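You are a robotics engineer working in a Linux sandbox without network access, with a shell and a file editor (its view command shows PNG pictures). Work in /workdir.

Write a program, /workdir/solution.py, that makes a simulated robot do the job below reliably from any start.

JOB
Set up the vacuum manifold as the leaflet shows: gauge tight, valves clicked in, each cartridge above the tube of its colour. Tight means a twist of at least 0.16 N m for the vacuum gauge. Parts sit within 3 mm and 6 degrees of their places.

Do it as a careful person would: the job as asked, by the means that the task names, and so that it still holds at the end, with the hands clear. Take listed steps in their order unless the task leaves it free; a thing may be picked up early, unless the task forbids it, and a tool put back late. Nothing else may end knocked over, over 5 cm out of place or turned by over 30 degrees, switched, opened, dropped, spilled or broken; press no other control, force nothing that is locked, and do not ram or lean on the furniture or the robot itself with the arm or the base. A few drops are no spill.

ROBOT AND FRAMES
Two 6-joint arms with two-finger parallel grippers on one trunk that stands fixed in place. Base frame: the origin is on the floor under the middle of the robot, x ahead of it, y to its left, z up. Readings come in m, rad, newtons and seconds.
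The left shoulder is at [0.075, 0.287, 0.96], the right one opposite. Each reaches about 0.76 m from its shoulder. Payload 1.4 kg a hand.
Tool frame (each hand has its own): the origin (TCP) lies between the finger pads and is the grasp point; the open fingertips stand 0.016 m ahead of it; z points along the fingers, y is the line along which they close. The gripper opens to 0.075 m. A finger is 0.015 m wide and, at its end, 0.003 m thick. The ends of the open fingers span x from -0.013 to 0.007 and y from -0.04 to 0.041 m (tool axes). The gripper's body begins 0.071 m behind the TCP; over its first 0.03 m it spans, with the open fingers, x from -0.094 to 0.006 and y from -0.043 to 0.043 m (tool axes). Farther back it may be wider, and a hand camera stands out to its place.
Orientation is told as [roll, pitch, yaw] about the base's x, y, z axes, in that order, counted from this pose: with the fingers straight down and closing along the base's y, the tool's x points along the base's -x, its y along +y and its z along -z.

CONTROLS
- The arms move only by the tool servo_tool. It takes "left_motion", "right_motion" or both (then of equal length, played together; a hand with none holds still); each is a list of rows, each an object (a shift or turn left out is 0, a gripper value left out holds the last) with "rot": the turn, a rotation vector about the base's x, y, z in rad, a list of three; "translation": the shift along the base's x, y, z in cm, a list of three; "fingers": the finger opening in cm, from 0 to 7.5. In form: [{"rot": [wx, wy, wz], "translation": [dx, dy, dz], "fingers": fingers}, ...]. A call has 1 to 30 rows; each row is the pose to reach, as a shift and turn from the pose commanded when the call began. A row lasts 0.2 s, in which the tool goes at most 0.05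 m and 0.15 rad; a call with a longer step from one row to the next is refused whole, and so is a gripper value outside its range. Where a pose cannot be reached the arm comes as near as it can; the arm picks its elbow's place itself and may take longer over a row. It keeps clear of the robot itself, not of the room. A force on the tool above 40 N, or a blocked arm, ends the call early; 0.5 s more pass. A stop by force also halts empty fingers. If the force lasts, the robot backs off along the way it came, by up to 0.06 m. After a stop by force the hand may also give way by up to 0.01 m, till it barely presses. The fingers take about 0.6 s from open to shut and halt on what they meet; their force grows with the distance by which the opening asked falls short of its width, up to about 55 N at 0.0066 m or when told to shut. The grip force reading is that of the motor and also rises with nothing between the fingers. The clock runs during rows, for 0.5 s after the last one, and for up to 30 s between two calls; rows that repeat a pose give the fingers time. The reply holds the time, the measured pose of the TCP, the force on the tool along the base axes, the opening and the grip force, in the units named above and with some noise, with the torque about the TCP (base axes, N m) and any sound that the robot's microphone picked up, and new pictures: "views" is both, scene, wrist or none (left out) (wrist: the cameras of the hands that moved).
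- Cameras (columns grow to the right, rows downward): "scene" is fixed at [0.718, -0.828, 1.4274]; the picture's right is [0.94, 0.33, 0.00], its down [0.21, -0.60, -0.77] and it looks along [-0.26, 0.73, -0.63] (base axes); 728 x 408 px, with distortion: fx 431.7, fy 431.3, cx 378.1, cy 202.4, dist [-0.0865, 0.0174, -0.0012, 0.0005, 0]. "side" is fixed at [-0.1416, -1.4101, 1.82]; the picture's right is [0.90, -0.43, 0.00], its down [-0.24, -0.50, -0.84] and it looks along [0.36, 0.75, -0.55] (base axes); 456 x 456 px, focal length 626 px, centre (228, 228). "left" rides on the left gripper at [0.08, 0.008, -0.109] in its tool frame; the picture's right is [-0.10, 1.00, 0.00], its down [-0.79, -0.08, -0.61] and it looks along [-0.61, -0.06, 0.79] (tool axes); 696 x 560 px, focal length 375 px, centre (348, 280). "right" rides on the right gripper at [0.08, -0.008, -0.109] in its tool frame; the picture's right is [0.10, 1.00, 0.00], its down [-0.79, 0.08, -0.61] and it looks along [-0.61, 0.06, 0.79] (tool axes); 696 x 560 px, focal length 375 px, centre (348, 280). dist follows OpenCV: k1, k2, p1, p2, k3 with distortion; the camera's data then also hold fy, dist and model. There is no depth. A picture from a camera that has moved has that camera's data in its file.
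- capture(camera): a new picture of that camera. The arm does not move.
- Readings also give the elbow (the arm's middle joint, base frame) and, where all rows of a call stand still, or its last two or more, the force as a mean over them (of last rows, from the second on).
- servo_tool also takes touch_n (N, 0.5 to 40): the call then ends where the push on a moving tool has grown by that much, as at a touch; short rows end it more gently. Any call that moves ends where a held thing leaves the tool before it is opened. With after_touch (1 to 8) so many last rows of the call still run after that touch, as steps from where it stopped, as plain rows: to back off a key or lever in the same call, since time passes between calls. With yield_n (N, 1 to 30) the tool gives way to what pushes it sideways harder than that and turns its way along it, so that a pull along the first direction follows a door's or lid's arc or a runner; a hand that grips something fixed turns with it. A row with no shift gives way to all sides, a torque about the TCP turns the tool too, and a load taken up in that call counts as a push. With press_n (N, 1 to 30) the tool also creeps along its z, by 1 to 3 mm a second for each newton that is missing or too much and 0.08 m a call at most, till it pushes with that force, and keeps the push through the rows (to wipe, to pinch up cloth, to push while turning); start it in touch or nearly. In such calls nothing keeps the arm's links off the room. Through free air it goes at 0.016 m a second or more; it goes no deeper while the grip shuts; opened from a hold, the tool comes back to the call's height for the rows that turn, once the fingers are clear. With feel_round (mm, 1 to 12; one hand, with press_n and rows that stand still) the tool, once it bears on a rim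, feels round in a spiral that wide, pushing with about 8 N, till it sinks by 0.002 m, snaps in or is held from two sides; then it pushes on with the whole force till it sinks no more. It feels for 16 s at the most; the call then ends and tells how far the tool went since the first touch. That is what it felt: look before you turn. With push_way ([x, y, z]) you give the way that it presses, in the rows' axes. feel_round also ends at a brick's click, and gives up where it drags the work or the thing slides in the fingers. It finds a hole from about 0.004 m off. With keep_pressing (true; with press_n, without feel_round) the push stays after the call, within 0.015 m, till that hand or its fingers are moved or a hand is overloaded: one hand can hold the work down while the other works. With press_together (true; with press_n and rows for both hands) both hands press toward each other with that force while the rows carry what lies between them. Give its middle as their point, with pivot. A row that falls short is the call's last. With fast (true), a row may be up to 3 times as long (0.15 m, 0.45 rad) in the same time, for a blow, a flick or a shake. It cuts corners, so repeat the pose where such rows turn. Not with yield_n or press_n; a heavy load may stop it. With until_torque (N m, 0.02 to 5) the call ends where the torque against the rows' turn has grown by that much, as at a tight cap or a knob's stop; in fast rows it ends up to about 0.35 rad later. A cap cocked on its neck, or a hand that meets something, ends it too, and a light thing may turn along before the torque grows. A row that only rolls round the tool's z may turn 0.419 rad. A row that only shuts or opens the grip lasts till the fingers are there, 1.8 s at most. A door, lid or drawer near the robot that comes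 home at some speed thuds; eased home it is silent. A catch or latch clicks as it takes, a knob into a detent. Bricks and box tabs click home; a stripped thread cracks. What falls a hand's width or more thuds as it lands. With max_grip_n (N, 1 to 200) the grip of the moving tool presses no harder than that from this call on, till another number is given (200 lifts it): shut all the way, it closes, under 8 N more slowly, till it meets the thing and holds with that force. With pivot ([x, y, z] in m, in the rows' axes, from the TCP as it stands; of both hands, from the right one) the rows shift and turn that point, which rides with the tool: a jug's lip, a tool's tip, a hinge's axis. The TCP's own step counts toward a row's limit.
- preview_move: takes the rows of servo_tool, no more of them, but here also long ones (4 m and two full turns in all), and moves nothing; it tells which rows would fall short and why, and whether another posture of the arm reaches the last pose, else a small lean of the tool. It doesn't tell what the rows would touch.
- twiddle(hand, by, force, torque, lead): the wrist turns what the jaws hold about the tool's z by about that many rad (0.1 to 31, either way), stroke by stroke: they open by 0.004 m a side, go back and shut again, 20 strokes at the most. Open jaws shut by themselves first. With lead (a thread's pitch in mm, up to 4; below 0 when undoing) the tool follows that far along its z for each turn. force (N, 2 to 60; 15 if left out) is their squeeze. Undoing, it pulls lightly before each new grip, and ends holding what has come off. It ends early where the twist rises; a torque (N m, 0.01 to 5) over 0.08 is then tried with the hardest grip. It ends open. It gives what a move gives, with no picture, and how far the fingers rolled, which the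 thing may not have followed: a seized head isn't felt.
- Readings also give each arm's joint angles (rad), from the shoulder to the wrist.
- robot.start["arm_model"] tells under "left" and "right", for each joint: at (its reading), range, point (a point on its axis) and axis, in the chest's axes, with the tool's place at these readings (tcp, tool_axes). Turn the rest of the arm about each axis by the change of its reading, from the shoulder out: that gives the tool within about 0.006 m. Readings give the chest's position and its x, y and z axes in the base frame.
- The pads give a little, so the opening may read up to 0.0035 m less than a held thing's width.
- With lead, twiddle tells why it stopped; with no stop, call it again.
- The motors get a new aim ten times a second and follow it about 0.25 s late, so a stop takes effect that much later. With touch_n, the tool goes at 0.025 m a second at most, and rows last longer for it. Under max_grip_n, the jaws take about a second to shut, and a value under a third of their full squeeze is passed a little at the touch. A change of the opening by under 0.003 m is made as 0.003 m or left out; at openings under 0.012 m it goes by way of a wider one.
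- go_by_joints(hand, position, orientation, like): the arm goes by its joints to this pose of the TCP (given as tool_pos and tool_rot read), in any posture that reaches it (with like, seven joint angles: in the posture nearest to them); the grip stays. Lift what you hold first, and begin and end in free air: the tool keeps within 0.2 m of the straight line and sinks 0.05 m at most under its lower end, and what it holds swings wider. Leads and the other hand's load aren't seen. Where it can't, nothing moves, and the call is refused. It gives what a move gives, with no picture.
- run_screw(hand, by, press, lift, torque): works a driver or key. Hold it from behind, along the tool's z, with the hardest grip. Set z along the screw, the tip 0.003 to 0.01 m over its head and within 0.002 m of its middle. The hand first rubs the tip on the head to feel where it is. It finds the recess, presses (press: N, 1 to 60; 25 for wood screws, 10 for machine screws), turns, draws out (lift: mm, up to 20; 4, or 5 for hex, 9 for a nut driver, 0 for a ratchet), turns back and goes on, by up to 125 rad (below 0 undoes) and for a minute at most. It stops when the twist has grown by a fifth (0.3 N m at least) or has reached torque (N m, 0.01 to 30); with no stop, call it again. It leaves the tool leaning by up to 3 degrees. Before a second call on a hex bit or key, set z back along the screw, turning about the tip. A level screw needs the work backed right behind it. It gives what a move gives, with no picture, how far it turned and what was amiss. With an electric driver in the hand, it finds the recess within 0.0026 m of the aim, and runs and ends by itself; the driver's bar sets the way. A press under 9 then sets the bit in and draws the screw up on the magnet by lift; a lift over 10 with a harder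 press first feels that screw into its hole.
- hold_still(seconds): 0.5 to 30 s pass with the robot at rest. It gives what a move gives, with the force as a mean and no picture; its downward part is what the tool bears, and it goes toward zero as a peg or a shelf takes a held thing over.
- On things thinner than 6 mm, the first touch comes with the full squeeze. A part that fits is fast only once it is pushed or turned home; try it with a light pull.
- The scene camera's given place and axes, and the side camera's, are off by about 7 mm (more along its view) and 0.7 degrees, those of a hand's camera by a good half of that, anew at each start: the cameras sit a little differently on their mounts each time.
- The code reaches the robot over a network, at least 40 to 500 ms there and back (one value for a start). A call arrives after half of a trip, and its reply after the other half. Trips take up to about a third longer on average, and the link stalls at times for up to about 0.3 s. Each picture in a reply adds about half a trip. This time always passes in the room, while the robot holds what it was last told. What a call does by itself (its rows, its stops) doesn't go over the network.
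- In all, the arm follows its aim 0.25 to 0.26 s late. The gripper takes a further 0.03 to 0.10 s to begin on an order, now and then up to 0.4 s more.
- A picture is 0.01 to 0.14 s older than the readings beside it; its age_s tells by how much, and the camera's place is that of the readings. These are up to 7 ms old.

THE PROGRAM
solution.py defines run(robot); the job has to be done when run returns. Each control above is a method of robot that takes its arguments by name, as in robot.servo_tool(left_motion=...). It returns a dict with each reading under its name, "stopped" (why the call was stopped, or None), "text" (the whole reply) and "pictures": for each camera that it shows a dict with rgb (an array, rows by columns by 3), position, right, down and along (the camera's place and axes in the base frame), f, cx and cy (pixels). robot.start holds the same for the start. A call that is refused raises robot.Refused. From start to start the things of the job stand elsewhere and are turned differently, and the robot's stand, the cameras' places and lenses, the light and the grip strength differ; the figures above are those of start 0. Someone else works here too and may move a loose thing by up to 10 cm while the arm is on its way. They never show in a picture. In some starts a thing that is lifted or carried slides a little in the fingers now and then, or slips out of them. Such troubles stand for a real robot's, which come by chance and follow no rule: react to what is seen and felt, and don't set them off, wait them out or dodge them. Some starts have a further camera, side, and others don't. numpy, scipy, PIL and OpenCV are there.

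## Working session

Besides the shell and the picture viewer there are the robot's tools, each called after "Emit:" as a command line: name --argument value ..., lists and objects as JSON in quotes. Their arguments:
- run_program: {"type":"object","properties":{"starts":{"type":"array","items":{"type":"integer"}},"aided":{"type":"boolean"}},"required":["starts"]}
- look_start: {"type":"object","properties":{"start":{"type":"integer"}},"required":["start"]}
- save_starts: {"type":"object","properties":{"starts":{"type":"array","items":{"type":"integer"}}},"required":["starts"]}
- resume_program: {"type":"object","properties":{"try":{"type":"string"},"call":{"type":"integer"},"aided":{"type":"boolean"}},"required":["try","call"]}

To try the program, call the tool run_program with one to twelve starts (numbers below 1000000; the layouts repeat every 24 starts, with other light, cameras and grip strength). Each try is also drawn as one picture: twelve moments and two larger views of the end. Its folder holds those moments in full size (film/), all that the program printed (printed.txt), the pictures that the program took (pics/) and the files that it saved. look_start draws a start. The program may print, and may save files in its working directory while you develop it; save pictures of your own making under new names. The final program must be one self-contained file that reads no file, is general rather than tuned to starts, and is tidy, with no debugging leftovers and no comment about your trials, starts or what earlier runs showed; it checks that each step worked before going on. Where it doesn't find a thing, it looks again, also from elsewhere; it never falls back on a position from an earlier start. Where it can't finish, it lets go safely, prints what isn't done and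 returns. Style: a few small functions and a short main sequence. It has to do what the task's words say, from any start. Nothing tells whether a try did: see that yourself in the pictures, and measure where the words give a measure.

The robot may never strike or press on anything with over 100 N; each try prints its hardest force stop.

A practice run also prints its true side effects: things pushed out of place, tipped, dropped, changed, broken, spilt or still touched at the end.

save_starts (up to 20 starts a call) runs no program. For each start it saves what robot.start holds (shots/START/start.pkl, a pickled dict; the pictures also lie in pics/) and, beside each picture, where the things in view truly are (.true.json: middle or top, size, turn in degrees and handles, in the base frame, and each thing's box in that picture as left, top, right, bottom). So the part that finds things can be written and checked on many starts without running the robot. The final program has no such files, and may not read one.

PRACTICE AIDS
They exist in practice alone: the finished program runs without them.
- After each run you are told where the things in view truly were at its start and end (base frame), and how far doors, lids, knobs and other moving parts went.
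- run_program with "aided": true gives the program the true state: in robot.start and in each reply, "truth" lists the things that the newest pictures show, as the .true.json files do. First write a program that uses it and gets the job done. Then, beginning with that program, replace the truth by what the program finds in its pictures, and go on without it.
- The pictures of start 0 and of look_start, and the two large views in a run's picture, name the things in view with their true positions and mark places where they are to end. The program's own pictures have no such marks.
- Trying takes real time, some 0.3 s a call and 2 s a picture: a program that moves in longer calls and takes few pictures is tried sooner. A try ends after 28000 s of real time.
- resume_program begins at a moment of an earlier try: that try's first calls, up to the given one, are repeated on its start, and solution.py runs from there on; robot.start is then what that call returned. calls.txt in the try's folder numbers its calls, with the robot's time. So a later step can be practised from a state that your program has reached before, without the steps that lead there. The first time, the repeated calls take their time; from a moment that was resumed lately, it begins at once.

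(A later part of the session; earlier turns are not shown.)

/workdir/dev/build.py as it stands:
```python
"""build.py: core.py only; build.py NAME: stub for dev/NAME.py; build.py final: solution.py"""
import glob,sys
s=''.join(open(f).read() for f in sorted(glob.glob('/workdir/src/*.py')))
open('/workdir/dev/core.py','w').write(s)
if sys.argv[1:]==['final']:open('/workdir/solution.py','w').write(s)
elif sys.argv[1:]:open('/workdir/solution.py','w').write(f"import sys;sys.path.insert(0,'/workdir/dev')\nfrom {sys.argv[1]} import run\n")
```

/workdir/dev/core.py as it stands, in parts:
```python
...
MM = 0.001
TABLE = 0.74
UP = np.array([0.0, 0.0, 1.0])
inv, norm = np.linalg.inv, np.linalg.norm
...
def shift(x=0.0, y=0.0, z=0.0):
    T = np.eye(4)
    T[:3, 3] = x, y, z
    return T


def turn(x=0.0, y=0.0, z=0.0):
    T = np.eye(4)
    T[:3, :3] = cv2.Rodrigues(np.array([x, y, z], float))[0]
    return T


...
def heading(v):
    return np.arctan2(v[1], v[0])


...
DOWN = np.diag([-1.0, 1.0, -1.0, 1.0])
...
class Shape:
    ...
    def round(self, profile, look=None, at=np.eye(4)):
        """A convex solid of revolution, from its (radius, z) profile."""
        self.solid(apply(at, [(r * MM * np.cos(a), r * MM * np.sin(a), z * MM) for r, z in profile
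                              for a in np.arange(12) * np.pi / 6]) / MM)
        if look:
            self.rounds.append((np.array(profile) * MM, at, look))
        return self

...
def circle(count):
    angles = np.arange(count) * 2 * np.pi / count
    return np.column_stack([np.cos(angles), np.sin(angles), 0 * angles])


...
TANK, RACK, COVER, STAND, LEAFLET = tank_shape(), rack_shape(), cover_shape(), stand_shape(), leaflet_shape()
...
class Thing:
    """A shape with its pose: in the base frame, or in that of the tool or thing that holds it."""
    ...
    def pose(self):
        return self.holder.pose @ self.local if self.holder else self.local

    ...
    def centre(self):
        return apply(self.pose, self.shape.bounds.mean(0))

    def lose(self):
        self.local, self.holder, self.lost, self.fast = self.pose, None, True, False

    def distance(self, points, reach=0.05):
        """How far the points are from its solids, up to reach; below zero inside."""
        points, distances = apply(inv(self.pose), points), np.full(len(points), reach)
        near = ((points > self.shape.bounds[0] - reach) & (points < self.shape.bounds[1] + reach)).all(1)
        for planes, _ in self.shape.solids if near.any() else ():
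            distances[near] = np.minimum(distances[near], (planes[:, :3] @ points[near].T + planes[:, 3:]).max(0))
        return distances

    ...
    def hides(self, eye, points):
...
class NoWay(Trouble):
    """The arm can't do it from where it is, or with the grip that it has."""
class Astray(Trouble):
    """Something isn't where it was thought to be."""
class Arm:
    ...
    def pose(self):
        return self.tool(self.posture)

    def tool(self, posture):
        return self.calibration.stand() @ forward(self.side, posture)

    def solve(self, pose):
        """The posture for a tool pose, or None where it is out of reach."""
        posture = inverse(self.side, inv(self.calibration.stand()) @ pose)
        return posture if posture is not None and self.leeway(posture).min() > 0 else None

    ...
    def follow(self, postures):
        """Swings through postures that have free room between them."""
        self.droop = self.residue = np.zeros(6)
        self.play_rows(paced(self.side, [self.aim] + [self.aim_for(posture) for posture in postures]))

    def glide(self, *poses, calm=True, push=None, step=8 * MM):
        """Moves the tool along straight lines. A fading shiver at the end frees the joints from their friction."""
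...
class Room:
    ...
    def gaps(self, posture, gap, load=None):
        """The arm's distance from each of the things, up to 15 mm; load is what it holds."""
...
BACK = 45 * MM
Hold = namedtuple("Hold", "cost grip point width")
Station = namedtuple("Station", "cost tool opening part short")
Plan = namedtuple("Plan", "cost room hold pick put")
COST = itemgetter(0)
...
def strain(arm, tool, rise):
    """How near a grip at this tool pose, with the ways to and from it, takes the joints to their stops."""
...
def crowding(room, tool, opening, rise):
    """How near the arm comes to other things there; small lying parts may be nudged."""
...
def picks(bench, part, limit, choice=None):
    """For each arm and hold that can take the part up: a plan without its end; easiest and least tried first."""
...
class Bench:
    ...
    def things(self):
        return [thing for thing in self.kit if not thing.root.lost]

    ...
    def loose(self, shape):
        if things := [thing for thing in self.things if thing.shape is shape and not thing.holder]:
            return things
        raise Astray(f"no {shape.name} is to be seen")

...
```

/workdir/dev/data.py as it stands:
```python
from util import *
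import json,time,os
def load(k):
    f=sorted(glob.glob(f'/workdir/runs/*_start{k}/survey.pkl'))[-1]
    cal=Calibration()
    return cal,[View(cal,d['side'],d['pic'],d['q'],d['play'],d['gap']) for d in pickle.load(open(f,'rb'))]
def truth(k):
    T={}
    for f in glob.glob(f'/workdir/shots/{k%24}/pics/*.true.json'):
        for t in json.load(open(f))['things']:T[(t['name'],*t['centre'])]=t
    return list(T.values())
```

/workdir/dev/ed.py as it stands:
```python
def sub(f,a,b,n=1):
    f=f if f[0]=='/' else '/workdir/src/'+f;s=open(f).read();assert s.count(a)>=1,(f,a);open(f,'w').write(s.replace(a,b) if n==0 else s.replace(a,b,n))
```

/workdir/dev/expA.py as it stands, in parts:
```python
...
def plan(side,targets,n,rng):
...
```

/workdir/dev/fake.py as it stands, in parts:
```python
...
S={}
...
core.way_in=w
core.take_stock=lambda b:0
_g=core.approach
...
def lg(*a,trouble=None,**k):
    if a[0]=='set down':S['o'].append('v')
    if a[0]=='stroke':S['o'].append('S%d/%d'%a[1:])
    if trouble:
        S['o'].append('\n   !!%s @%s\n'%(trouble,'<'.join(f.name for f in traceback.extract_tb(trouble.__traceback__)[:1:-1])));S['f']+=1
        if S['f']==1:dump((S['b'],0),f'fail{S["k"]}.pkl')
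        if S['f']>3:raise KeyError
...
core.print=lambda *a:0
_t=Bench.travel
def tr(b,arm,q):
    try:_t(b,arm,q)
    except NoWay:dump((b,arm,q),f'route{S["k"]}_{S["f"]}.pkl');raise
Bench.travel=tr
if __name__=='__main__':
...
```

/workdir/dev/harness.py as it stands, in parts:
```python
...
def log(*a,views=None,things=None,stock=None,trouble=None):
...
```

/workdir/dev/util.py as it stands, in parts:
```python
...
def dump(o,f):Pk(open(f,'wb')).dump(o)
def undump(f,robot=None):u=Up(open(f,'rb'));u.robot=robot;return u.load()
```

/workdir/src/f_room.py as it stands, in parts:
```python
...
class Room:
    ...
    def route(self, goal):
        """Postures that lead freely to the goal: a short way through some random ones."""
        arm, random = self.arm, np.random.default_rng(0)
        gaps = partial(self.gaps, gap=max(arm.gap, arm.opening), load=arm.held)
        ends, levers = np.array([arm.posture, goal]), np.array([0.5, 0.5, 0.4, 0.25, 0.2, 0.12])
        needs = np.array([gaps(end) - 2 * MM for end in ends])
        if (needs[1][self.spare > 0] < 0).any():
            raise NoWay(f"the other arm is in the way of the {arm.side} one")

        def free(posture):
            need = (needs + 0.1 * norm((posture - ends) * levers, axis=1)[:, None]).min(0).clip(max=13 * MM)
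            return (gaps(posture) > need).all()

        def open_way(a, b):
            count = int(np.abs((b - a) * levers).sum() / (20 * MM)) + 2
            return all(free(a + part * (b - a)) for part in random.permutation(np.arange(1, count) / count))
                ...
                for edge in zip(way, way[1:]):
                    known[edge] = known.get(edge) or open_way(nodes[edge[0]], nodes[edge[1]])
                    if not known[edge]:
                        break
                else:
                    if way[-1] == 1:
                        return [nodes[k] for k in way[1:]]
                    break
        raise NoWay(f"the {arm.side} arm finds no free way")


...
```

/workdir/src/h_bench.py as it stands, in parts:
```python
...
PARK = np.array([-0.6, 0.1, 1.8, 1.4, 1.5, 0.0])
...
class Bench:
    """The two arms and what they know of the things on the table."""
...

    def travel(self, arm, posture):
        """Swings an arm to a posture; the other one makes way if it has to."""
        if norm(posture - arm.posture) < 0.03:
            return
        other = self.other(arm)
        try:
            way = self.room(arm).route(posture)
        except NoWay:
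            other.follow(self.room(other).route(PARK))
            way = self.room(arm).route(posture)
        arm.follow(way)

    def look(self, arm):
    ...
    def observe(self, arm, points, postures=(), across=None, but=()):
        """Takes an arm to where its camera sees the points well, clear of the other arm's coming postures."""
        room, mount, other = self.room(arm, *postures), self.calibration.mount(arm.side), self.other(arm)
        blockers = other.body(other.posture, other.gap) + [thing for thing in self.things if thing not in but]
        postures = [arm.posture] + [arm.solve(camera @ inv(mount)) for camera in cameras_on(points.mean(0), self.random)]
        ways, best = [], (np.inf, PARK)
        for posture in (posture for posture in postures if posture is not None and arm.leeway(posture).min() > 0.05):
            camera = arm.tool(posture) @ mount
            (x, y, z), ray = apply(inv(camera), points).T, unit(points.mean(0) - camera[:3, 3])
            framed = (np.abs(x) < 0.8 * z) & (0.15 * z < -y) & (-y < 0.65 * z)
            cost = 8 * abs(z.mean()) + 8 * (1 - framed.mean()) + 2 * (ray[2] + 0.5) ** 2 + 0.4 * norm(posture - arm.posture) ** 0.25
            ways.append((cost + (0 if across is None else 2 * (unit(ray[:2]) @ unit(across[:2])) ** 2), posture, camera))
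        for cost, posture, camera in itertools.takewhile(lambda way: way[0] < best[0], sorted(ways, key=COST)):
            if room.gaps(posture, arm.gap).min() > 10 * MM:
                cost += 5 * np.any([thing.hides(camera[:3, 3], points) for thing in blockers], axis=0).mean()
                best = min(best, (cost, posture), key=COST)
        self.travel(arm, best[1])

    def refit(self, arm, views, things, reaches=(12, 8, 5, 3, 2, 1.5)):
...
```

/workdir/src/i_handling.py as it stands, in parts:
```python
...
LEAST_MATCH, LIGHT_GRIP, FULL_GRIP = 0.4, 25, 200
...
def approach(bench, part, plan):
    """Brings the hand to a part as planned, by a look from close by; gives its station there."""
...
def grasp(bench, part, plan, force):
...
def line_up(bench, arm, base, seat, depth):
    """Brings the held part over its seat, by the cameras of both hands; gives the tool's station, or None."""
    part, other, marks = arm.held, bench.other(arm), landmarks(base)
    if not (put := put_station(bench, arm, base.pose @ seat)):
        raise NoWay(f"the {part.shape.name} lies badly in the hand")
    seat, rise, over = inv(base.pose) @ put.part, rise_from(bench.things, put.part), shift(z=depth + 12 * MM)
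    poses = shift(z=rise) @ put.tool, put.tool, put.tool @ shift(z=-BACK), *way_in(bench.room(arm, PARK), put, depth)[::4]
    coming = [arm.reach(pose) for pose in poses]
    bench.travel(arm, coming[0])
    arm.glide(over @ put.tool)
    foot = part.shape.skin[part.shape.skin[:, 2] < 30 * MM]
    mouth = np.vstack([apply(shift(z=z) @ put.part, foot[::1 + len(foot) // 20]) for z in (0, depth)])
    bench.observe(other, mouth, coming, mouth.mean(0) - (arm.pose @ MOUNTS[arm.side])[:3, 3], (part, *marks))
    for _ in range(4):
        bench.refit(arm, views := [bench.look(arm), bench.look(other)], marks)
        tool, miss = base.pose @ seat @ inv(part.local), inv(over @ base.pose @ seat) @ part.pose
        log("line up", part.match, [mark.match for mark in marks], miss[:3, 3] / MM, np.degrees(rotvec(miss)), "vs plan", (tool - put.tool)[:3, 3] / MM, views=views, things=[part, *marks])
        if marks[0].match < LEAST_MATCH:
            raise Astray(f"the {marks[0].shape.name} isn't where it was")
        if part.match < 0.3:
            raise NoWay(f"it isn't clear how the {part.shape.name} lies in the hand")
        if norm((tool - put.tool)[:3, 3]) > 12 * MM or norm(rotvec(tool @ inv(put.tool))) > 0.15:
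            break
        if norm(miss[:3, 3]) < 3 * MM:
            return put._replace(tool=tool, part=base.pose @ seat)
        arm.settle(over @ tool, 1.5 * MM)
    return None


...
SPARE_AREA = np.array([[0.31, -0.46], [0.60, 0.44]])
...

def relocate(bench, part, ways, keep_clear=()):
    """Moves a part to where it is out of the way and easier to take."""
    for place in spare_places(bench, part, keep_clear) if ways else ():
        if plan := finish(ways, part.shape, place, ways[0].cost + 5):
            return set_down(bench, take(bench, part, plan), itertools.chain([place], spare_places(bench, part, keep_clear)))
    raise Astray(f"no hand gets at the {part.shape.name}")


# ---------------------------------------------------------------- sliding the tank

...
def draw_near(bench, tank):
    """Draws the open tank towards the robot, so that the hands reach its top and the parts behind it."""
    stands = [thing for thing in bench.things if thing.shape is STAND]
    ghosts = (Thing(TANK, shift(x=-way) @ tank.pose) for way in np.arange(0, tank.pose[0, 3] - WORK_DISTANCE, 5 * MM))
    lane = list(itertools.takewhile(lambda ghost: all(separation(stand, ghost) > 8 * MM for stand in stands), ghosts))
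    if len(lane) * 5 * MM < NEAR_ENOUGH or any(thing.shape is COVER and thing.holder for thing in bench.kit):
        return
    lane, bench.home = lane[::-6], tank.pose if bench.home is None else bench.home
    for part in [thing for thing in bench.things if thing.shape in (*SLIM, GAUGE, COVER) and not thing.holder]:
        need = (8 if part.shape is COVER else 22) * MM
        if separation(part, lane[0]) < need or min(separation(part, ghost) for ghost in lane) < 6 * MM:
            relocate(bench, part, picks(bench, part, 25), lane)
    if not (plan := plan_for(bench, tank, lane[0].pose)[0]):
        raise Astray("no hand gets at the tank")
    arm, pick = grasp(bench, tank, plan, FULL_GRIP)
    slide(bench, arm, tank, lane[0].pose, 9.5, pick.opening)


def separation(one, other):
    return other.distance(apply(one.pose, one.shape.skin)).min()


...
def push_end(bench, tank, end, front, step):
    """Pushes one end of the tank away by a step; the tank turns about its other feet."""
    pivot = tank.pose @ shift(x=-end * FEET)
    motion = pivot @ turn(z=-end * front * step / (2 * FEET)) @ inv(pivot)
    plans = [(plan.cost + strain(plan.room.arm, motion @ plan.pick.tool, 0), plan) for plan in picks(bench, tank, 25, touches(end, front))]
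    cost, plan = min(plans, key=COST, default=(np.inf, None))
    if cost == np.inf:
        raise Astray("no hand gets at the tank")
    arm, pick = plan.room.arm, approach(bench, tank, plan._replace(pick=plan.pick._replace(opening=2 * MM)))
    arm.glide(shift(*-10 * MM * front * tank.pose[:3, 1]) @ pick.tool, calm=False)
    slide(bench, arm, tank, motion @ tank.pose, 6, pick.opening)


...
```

```bash
cd /workdir/dev; cat rt.py; ls -t route*.pkl | head -20; cat > rt2.py <<'E'
from harness import *
np.set_printoptions(precision=2,suppress=True,linewidth=200)
for f in sys.argv[1:]:
    b,arm,q=undump(f);print(f,arm.side,arm.held)
    for a in b.arms:
        room=b.room(a)
        for nm,p in [('now',a.posture)]+[('goal',q)]*(a is arm)+[('park',PARK)]:
            g=room.gaps(p,max(a.gap,a.opening),a.held)
            print('  ',a.side,nm,p,a.tool(p)[:3,3],[(room.things[k].shape.name or k,round(g[k]/MM)) for k in np.flatnonzero(g<.0149)])
E
OMP_NUM_THREADS=1 python3 rt2.py route5_0.pkl route5_2.pkl route6_0.pkl route6_2.pkl route4_0.pkl route3_0.pkl
```

```text
from data import *
for f in sys.argv[1:]:
    b,arm,q=undump(f);room=b.room(arm);print(f,arm.side,arm.held and arm.held.shape.name,arm.gap,arm.opening)
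    print(arm.posture,arm.pose[:3,3],arm.pose[:3,2]);print(q,arm.tool(q)[:3,3],arm.tool(q)[:3,2]);print('other',b.other(arm).posture)
    for s in np.linspace(0,1,11):
        g=room.gaps(arm.posture+s*(q-arm.posture),max(arm.gap,arm.opening),arm.held)
        print('%.1f'%s,[(k,t.shape.name,round(x*1e3,1)) for k,(t,x) in enumerate(zip(room.things,g)) if x<.013])
    for e in arm.posture,q:
        for h in .015,.03,.06,.09,.12:
            p=arm.solve(shift(z=h)@arm.tool(e));print(h,p is not None and [(k,t.shape.name,round(x*1e3,1)) for k,(t,x) in enumerate(zip(room.things,room.gaps(p,max(arm.gap,arm.opening),arm.held))) if x<.013])
route7_2.pkl
route7_1.pkl
route7_0.pkl
route6_3.pkl
route6_2.pkl
route6_1.pkl
route6_0.pkl
route5_3.pkl
route5_2.pkl
route5_1.pkl
route5_0.pkl
route4_0.pkl
route3_0.pkl
route23_0.pkl
route16_0.pkl
route14_0.pkl
route11_0.pkl
route5_0.pkl left None
   left now [0.21 1.03 1.04 1.04 0.55 0.41] [0.46 0.06 0.89] [('cover', 3), ('tank', 14), ('red cartridge', -2), ('yellow cartridge', 12), ('valve', -5), ('valve', 7), (np.int64(24), -18), (np.int64(25), -26), (np.int64(26), -40), (np.int64(27), -31)]
   left goal [-0.22  0.87  1.63  1.28  0.22  1.91] [0.47 0.22 0.91] []
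   left park [-0.6  0.1  1.8  1.4  1.5  0. ] [0.24 0.41 0.97] []
   right now [ 1.    0.86  1.31  0.45  2.04 -0.13] [0.41 0.1  0.84] [(np.int64(24), 7), (np.int64(25), 7), (np.int64(26), -39), (np.int64(27), 10), (np.int64(28), -21)]
   right park [-0.6  0.1  1.8  1.4  1.5  0. ] [ 0.24 -0.41  0.97] []
route5_2.pkl left None
   left now [0.21 1.03 1.04 1.04 0.55 0.41] [0.46 0.06 0.89] [('cover', 3), ('tank', 14), ('red cartridge', -2), ('yellow cartridge', 12), ('valve', -5), ('valve', 7), (np.int64(24), -18), (np.int64(25), -26), (np.int64(26), -40), (np.int64(27), -31)]
   left goal [-0.16  0.42  1.4   1.39  0.64  1.76] [0.45 0.2  1.06] []
   left park [-0.6  0.1  1.8  1.4  1.5  0. ] [0.24 0.41 0.97] []
   right now [ 1.    0.86  1.31  0.45  2.04 -0.13] [0.41 0.1  0.84] [(np.int64(24), 7), (np.int64(25), 7), (np.int64(26), -39), (np.int64(27), 10), (np.int64(28), -21)]
   right park [-0.6  0.1  1.8  1.4  1.5  0. ] [ 0.24 -0.41  0.97] []
route6_0.pkl left None
   left now [ 0.35  0.32  1.58  1.08  1.49 -0.43] [0.39 0.18 0.94] [(np.int64(24), 1), (np.int64(25), 1), (np.int64(26), 4)]
   left goal [ 0.97  0.62  1.87  0.95  1.8  -1.45] [0.29 0.1  0.8 ] [(np.int64(1), 8), (np.int64(24), -30), (np.int64(25), -41), (np.int64(26), -60), (np.int64(27), -69), (np.int64(28), -49)]
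   left park [-0.6  0.1  1.8  1.4  1.5  0. ] [0.24 0.41 0.97] []
   right now [ 1.04  0.5   2.14 -0.8   1.82  0.07] [0.36 0.14 0.9 ] [(np.int64(1), 12), ('cover', 14), (np.int64(25), -4), (np.int64(26), 4)]
   right park [-0.6  0.1  1.8  1.4  1.5  0. ] [ 0.24 -0.41  0.97] []
route6_2.pkl left None
   left now [ 0.35  0.32  1.58  1.08  1.49 -0.43] [0.39 0.18 0.94] [(np.int64(24), 1), (np.int64(25), 1), (np.int64(26), 4)]
   left goal [ 0.97  0.62  1.87  0.95  1.8  -1.45] [0.29 0.1  0.8 ] [(np.int64(1), 8), (np.int64(24), -30), (np.int64(25), -41), (np.int64(26), -60), (np.int64(27), -69), (np.int64(28), -49)]
   left park [-0.6  0.1  1.8  1.4  1.5  0. ] [0.24 0.41 0.97] []
   right now [ 1.04  0.5   2.14 -0.8   1.82  0.07] [0.36 0.14 0.9 ] [(np.int64(1), 12), ('cover', 14), (np.int64(25), -4), (np.int64(26), 4)]
   right park [-0.6  0.1  1.8  1.4  1.5  0. ] [ 0.24 -0.41  0.97] []
route4_0.pkl left None
   left now [0.05 0.88 1.17 1.12 0.72 0.16] [0.46 0.15 0.89] [('cover', 5), ('red cartridge', -6), ('yellow cartridge', 1), ('valve', -4), ('valve', -4), (np.int64(24), -12), (np.int64(25), -25), (np.int64(26), -34), (np.int64(27), -35)]
   left goal [-0.46  0.24  1.64  1.44  0.66  1.69] [0.4  0.3  1.06] []
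   left park [-0.6  0.1  1.8  1.4  1.5  0. ] [0.23 0.41 0.97] []
   right now [ 1.04  0.99  1.07  0.42  1.79 -0.51] [0.4  0.19 0.84] [(np.int64(26), -34), (np.int64(28), -5)]
   right park [-0.6  0.1  1.8  1.4  1.5  0. ] [ 0.23 -0.41  0.97] []
route3_0.pkl right None
   left now [-0.6  0.1  1.8  1.4  1.5  0. ] [0.24 0.41 0.97] []
   left park [-0.6  0.1  1.8  1.4  1.5  0. ] [0.24 0.41 0.97] []
   right now [0.21 1.31 0.58 1.2  0.31 0.14] [ 0.5  -0.04  0.89] [('cover', -1), ('gauge', -5), ('purple cartridge', 12), ('valve', 13)]
   right goal [0.1  0.51 1.35 1.02 0.71 0.14] [ 0.44 -0.13  1.  ] []
   right park [-0.6  0.1  1.8  1.4  1.5  0. ] [ 0.24 -0.41  0.97] []
```

```bash
cd /workdir/dev; pkill -f fake.py; python3 - <<'E'
from ed import sub
sub('h_bench.py','''    def travel(self, arm, posture):
        """Swings an arm to a posture; the other one makes way if it has to."""
        if norm(posture - arm.posture) < 0.03:
            return
        other = self.other(arm)
        try:
            way = self.room(arm).route(posture)
        except NoWay:
            other.follow(self.room(other).route(PARK))
            way = self.room(arm).route(posture)
        arm.follow(way)
''','''    def swing(self, arm, posture):
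        """Swings an arm to a posture if there is a free way; tells whether there was."""
        way = [] if norm(posture - arm.posture) < 0.03 else self.room(arm).route(posture)
        if way:
            arm.follow(way)
        return way is not None

    def travel(self, arm, posture):
        """Swings an arm to a posture; the other one makes way if it has to."""
        other = self.other(arm)
        for moves in [], [(other, PARK)], [(arm, PARK), (other, PARK)]:
            if all(self.swing(*move) for move in moves + [(arm, posture)]):
                return
        raise NoWay(f"the {arm.side} arm finds no free way")
''')
sub('f_room.py','''        """Postures that lead freely to the goal: a short way through some random ones."""''','''        """Postures that lead freely to the goal, a short way through some random ones; or None."""''')
sub('f_room.py','''            raise NoWay(f"the other arm is in the way of the {arm.side} one")''','''            return None''')
sub('f_room.py','''        raise NoWay(f"the {arm.side} arm finds no free way")''','''        return None''')
sub('h_bench.py','''        ways, best = [], (np.inf, PARK)
''','''        ways, good = [], [(np.inf, PARK)]
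''')
sub('h_bench.py','''        for cost, posture, camera in itertools.takewhile(lambda way: way[0] < best[0], sorted(ways, key=COST)):
            if room.gaps(posture, arm.gap).min() > 10 * MM:
                cost += 5 * np.any([thing.hides(camera[:3, 3], points) for thing in blockers], axis=0).mean()
                best = min(best, (cost, posture), key=COST)
        self.travel(arm, best[1])
''','''        for cost, posture, camera in itertools.takewhile(lambda way: way[0] < good[0][0] + 0.1, sorted(ways, key=COST)):
            if room.gaps(posture, arm.gap).min() > 10 * MM:
                cost += 5 * np.any([thing.hides(camera[:3, 3], points) for thing in blockers], axis=0).mean()
                good = sorted(good + [(cost, posture)], key=COST)
        for _, posture in good[:3] + good[-1:]:
            if self.swing(arm, posture):
                break
''')
sub('i_handling.py','''    arm, pick = grasp(bench, tank, plan, FULL_GRIP)
''','''    bench.travel(bench.other(plan.room.arm), PARK)
    arm, pick = grasp(bench, tank, plan, FULL_GRIP)
''')
sub('i_handling.py','''    arm, pick = plan.room.arm, approach(bench, tank, plan._replace(''','''    bench.travel(bench.other(plan.room.arm), PARK)
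    arm, pick = plan.room.arm, approach(bench, tank, plan._replace(''')
sub('/workdir/dev/fake.py','''_t=Bench.travel
def tr(b,arm,q):
    try:_t(b,arm,q)
    except NoWay:dump((b,arm,q),f'route{S["k"]}_{S["f"]}.pkl');raise
Bench.travel=tr''','''_t=Bench.swing
def tr(b,arm,q):
    t=time.time()
    if not (r:=_t(b,arm,q)) and time.time()-t>.3:dump((b,arm,q),f'route{S["k"]}_{S["f"]}.pkl');S['o'].append('(noway%d)'%(time.time()-t))
    return r
Bench.swing=tr''')
E
python3 build.py; rm route*.pkl; cat > why.py <<'E'
from harness import *
np.set_printoptions(precision=3,suppress=True,linewidth=200)
b,_=undump(sys.argv[1])
for t in b.things:
    if not t.holder:print(t.shape.name,t.centre,t.pose[:3,2],round(np.degrees(heading(t.pose[:3,0]))))
E
python3 why.py fail12.pkl; python3 -c "
from data import *
for t in truth(12):
    if 'valve' in t['name']:print(t['centre'],t.get('yaw'),t.get('tilt'))"
```

```text
tank [ 0.402 -0.006  0.794] [-0. -0.  1.] -89
stand [ 0.488 -0.292  0.75 ] [-0.  0.  1.] -89
leaflet [0.808 0.025 0.89 ] [0. 0. 1.] 16
red cartridge [ 0.571 -0.22   0.749] [0.049 0.998 0.034] 86
yellow cartridge [ 0.362 -0.363  0.75 ] [-0.799  0.599  0.052] 144
green cartridge [ 0.642 -0.257  0.749] [ 0.96  -0.277  0.038] -14
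blue cartridge [ 0.368 -0.203  0.75 ] [-0.071 -0.995  0.064] -94
purple cartridge [ 0.593 -0.026  0.749] [-0.319 -0.946  0.059] -108
valve [ 0.465 -0.172  0.747] [ 0.864 -0.503  0.   ] -27
[0.627, -0.395, 0.747] 52.0 90
[0.509, -0.427, 0.747] 119.0 90
[0.474, -0.18, 0.747] 148.0 90
```

Emit:
look_start --start 12

```text
t: 0.0
left_tool_pos: [0.2606, 0.0833, 0.9947]
left_tool_rot: [-0.003, -0.007, -0.001]
left_ft_force: [0.6, 0.5, 1.2]
left_wrist_torque: [-0.01, -0.02, -0.01]
left_finger_gap: 0.075
left_grasp_force: 0.0
left_joint angles: [0.726, 0.204, 0.0, 1.539, 1.391, 1.573, 0.724]
left_elbow: [0.1148, 0.2512, 1.219]
right_tool_pos: [0.2326, -0.4932, 0.9925]
right_tool_rot: [-0.014, -0.002, -0.002]
right_ft_force: [1.0, -1.1, 0.0]
right_wrist_torque: [0.02, -0.05, 0.03]
right_finger_gap: 0.075
right_grasp_force: 0.1
right_joint angles: [-0.724, 0.059, 0.0, 1.714, 1.358, 1.58, -0.721]
right_elbow: [0.0872, -0.324, 1.224]
chest position: [-0.0002, -0.0, 0.96]
chest axes: [[1.0, 0.0004, 0.0], [-0.0004, 1.0, 0.0], [0.0, 0.0, 1.0]]
pictures: runs/035_start12/pics/000_scene.png, runs/035_start12/pics/000_right.png, runs/035_start12/pics/000_left.png, runs/035_start12/pics/000_side.png
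```

```bash
cd /workdir/dev; cat > t12.py <<'E'
from harness import *
np.set_printoptions(precision=3,suppress=True,linewidth=200)
core.log=lambda *a,**k:0
b,_=undump('fail12.pkl')
v=b.loose(VALVE)[0]
def show(n):
    t=time.time();p=picks(b,v,25);print(n,len(p),[(x.room.arm.side[0],round(x.cost,1),round(x.hold.cost,1)) for x in p[:5]],round(time.time()-t,1))
for pose in v.local,shift(.474-.465,-.18+.172)@v.local@shift(z=.04)@turn(x=np.pi):
    v.local=pose;print(v.centre)
    for t in b.kit:t.lost=False
    show('all')
    for t in b.kit:
        if t.shape is GAUGE:t.holder_=t.holder;t.local_=t.local;t.local=shift(z=1)@t.local
    show('no gauge')
    c=b.kit[0];c.local=shift(z=1)@c.local
    show('no cover')
    c.local=shift(z=-1)@c.local
    for t in b.kit:
        if t.shape is GAUGE:t.local=t.local_
E
OMP_NUM_THREADS=1 python3 t12.py
```

```text
[ 0.465 -0.172  0.747]
all 0 [] 7.1
no gauge 0 [] 6.2
no cover 4 [('r', np.float64(11.1), 7.7), ('r', np.float64(12.4), 7.7), ('r', np.float64(14.1), 8.9), ('r', np.float64(14.8), 8.2)] 4.6
[ 0.481 -0.184  0.747]
all 0 [] 7.2
no gauge 0 [] 7.4
no cover 0 [] 6.0
```

View /workdir/runs/035_start12/pics/000_scene.png

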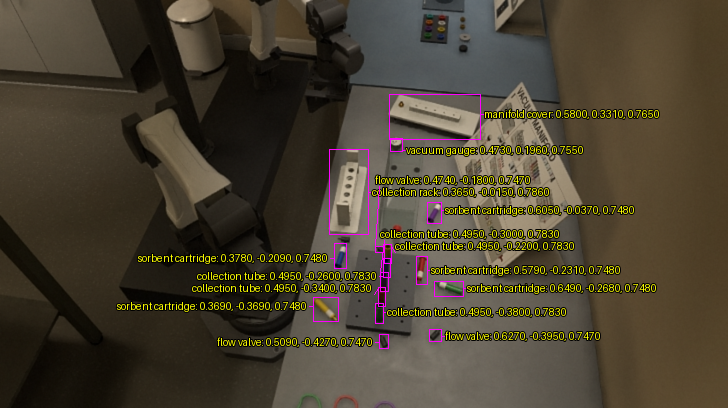

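```bash
cd /workdir/dev; cat > t12.py <<'E'
from harness import *
np.set_printoptions(precision=3,suppress=True,linewidth=200)
core.log=lambda *a,**k:0
b,_=undump('fail12.pkl')
v=b.loose(VALVE)[0]
def show(n):
    t=time.time();p=picks(b,v,25);print(n,len(p),[(x.room.arm.side[0],round(float(x.cost),1),round(x.hold.cost,1)) for x in p[:5]],round(time.time()-t,1))
s=b.loose(STAND)[0];L=s.local
for dy in .004,.008,.012,1:
    s.local=shift(y=-dy)@L;show('stand %g'%dy)
s.local=L
t=b.loose(TANK)[0];L=t.local
for d in (0,.01),(0,.02),(0,.04),(-.02,0),(-.04,0):
    t.local=shift(*d)@L;show('tank %s'%(d,))
t.local=L
# closed fingertips on top: which orientations are free
rng=np.random.default_rng(0);room=b.room(b.arms[1],PARK);n=0;ok=[]
for yaw,lx,ly in rng.uniform((-np.pi,-.8,-.8),(np.pi,.8,.8),(1500,3)):
    T=shift(*v.centre+.007*UP)@turn(x=lx,y=ly)@turn(z=yaw)@DOWN@shift(z=-.016)
    q=room.arm.solve(T)
    if q is not None:
        n+=1
        if room.gaps(q,0.002)[[k for k,x in enumerate(room.things) if x is not v]].min()>.002:ok.append((yaw,lx,ly))
print(n,len(ok));print(np.degrees(ok[:12]).round())
E
OMP_NUM_THREADS=1 python3 t12.py
```

```text
stand 0.004 2 [('r', 12.6, 7.7), ('r', 13.6, 7.7)] 6.3
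stand 0.008 6 [('r', 11.1, 7.7), ('r', 11.3, 0.6), ('r', 13.2, 7.7), ('r', 13.6, 7.1), ('r', 13.8, 8.9)] 6.1
stand 0.012 14 [('r', 4.8, 1.7), ('r', 6.6, 2.2), ('r', 7.8, 1.1), ('r', 8.1, 2.9), ('r', 8.9, 3.4)] 5.4
stand 1 20 [('r', 2.0, 1.1), ('r', 2.7, 0.9), ('r', 2.9, 1.7), ('r', 4.5, 0.6), ('r', 4.8, 2.2)] 4.1
tank (0, 0.01) 2 [('r', 11.1, 7.7), ('r', 13.2, 8.9)] 5.9
tank (0, 0.02) 2 [('r', 10.8, 7.7), ('r', 12.9, 8.9)] 5.9
tank (0, 0.04) 3 [('r', 9.2, 7.7), ('r', 11.3, 8.2), ('r', 12.9, 8.9)] 4.9
tank (-0.02, 0) 4 [('r', 9.5, 7.7), ('r', 13.4, 7.7), ('r', 13.5, 8.2), ('r', 13.8, 8.2)] 5.6
tank (-0.04, 0) 9 [('r', 8.7, 7.7), ('r', 8.8, 7.1), ('r', 10.3, 8.2), ('r', 12.2, 7.7), ('r', 12.4, 7.7)] 5.0
692 102
[[ 38.  21.   4.]
 [-76.   8.   5.]
 [ -7.  29.   9.]
 [-27.   8. -35.]
 [121.  24.  18.]
 [ 11.  31.  -1.]
 [ 76.  32.  16.]
 [-47.   7.   6.]
 [  2.  29. -26.]
 [ 16.  10.  10.]
 [ 34.  20. -32.]
 [ 62.   6.  12.]]
```

```bash
cd /workdir/dev; python3 - <<'E'
from ed import sub
sub('i_handling.py','''def relocate(bench, part, ways, keep_clear=()):''','''def sweeps(bench, part):
    """Paths of the fingertips that sweep a lying part into freer room, the best first."""
    ways = []
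    for way in circle(16):
        ghosts = [Thing(part.shape, shift(*length * MM * way) @ part.pose) for length in (15, 30, 45)]
        gaps = [min(separation(ghost, other) for other in bench.things) for ghost in ghosts]
        astray = norm(ghosts[-1].centre[:2] - ghosts[-1].centre[:2].clip(*SPARE_AREA))
        back = MM * np.sum(part.distance(part.centre - np.outer(np.arange(50) * MM, way)) < 0) - 2 * MM
        foot, top = part.centre * (1, 1, 0) + (TABLE + 3 * MM) * UP, 2 * (part.centre[2] - TABLE) * UP
        if min(gaps) > 0:
            cost = 15 * MM * abs(way @ part.pose[:3, 2]) + astray - min(gaps[-1], 30 * MM)
            ways.append((cost, np.array([foot + top - back * way, foot + (8 * MM - back) * way, foot + (36 * MM - back) * way])))
    return [path for _, path in sorted(ways, key=COST)]


def sweep(bench, part):
    """Sweeps a small part out of a nook with the shut fingertips."""
    part.lose()
    rooms = [bench.room(arm, PARK) for arm in bench.arms]
    leans = sorted(bench.random.uniform((-0.6, -0.6, -np.pi), (0.6, 0.6, np.pi), (150, 3)), key=lambda lean: norm(lean[:2]))
    for path, (x, y, yaw), room in itertools.product(sweeps(bench, part)[:5], leans, rooms):
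        tools = [shift(*tip) @ turn(x, y) @ turn(z=yaw) @ DOWN @ shift(z=-16 * MM) for tip in path]
        if all(strain(room.arm, tool, 0) < 3 and crowding(room, tool, 2 * MM, 0) < 3 for tool in tools):
            pick = approach(bench, part, Plan(0, room, Hold(0, None, path[0], 0), Station(0, tools[0], 2 * MM, part.pose, 0), None))
            tools = [shift(*(pick.tool - tools[0])[:2, 3]) @ tool for tool in tools]
            room.arm.glide(*tools[1:], step=3 * MM)
            room.arm.glide(tools[-1] @ shift(z=-BACK), calm=False)
            part.local = shift(*(path[2] - path[0])[:2]) @ part.pose
            log("swept", part.shape.name, path[2] - path[0])
            return


def relocate(bench, part, ways, keep_clear=()):''')
sub('i_handling.py','''    raise Astray(f"no hand gets at the {part.shape.name}")


# ---------------------------------------------------------------- sliding''','''    if part.shape not in (COVER, RACK) and part.centre[2] < TABLE + 18 * MM:
        sweep(bench, part)
    raise Astray(f"no hand gets at the {part.shape.name}")


# ---------------------------------------------------------------- sliding''')
sub('/workdir/dev/fake.py','core.take_stock=lambda b:0','def ts(b):\n    for t in b.kit:\n        if t.lost and t.centre[2]>TABLE:t.lost=False\ncore.take_stock=ts')
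sub('/workdir/dev/fake.py',"    if a[0]=='stroke'","    if a[0]=='swept':S['o'].append('SWEPT%s'%(a[2].round(3),))\n    if a[0]=='stroke'")
E
python3 build.py; export OMP_NUM_THREADS=1; (python3 fake.py 5 6 4 > f1.txt 2>&1 &); python3 fake.py 12 3 7 > f2.txt 2>&1 ; cat f1.txt f2.txt
```

```text
5 raL0 T6 T6 caR1 v vaL2 v taR0 tuR0 tuR0 tuR0 tuR0 tuR0 coL2 gaL0 S21/6 vaR2 vaL0F34 vaR9 vaR0F33 vaR3 vaR0F33 vaL4 vaR0F34 vaR3 v vaR3 vaR0F34 caR1 caR3 caR3 v caR3 caL4 caR4 taL0 taR0 taR0 taL0 sim 1322 pics 152 cpu 118
6 raL0 T6 T6 taL0 tuR1 tuL0 tuR0 tuR0 tuR0 coL3 gaL0 S25/10 vaR4 vaL0F34 vaR12 vaL0F34 vaL7 (noway0) vaL0F34 vaR2 vaL0F34 vaR13 v vaR3 vaL0F34 caL6 caR1 caL1 caL2 caR2 taL0 taR1 taR0 sim 1294 pics 140 cpu 141
4 raL0 T6 T6 vaR3 v taL0 tuR1 tuR0 tuR0 tuR0 tuR0 coL3 (noway0) gaL0 S22/7 vaR10 vaL0F34 vaR1 vaL0F34 vaR5 vaL0F34 vaR4 vaL0F34 vaR3 v vaR4 vaL0F34 caL3 caL3 caR3 caR3 caR1 taL0 taR1 taL0 sim 1275 pics 143 cpu 120
12 raR0 T6 T6 taL0 tuR0 tuR0 tuR0 tuR0 tuR0 coL1 v coL3 gaL0 S20/5 vaR2 vaL0F34 vaR2 vaL0F34 vaR11 vaR7 v vaR4 vaR0F33 vaR0 SWEPT[ 0.025  0.025 -0.013] 
   !!no hand gets at the valve @relocate<fetch<mount
 vaR6 vaR0F34 caR12 v caR1 caR3 caR3 v caR2 caR1 caR2 taL0 taR0 taL0 sim 1287 pics 147 cpu 183
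3 raL0 T6 T6 taL0 tuR0 tuR0 tuR0 tuR0 tuR0 coL1 v coL1 gaL0 (noway2) (noway1) S22/7 vaR1 vaL0F34 vaR6 vaL0F34 vaR2 vaL0F34 vaR3 vaR0F33 vaR7 v vaR7 caR3 v caR1 caR2 caR7 caR5 caR1 taL0 taL0 taL0 sim 1266 pics 143 cpu 205
7 raL0 T6 T6 vaL2 v vaR1 v taL0 tuR0 tuR0 tuR0 tuR0 tuR0 coL1 gaL0 S30/15 vaR2 vaL0F34 vaR1 vaL0F34 vaR8 vaL0F34 vaL4 vaL0F34 vaR3 vaR0F33 caR1 caR4 caR2 caR1 caR2 taL0 taR1 taR0 taL0 sim 1308 pics 146 cpu 117
```

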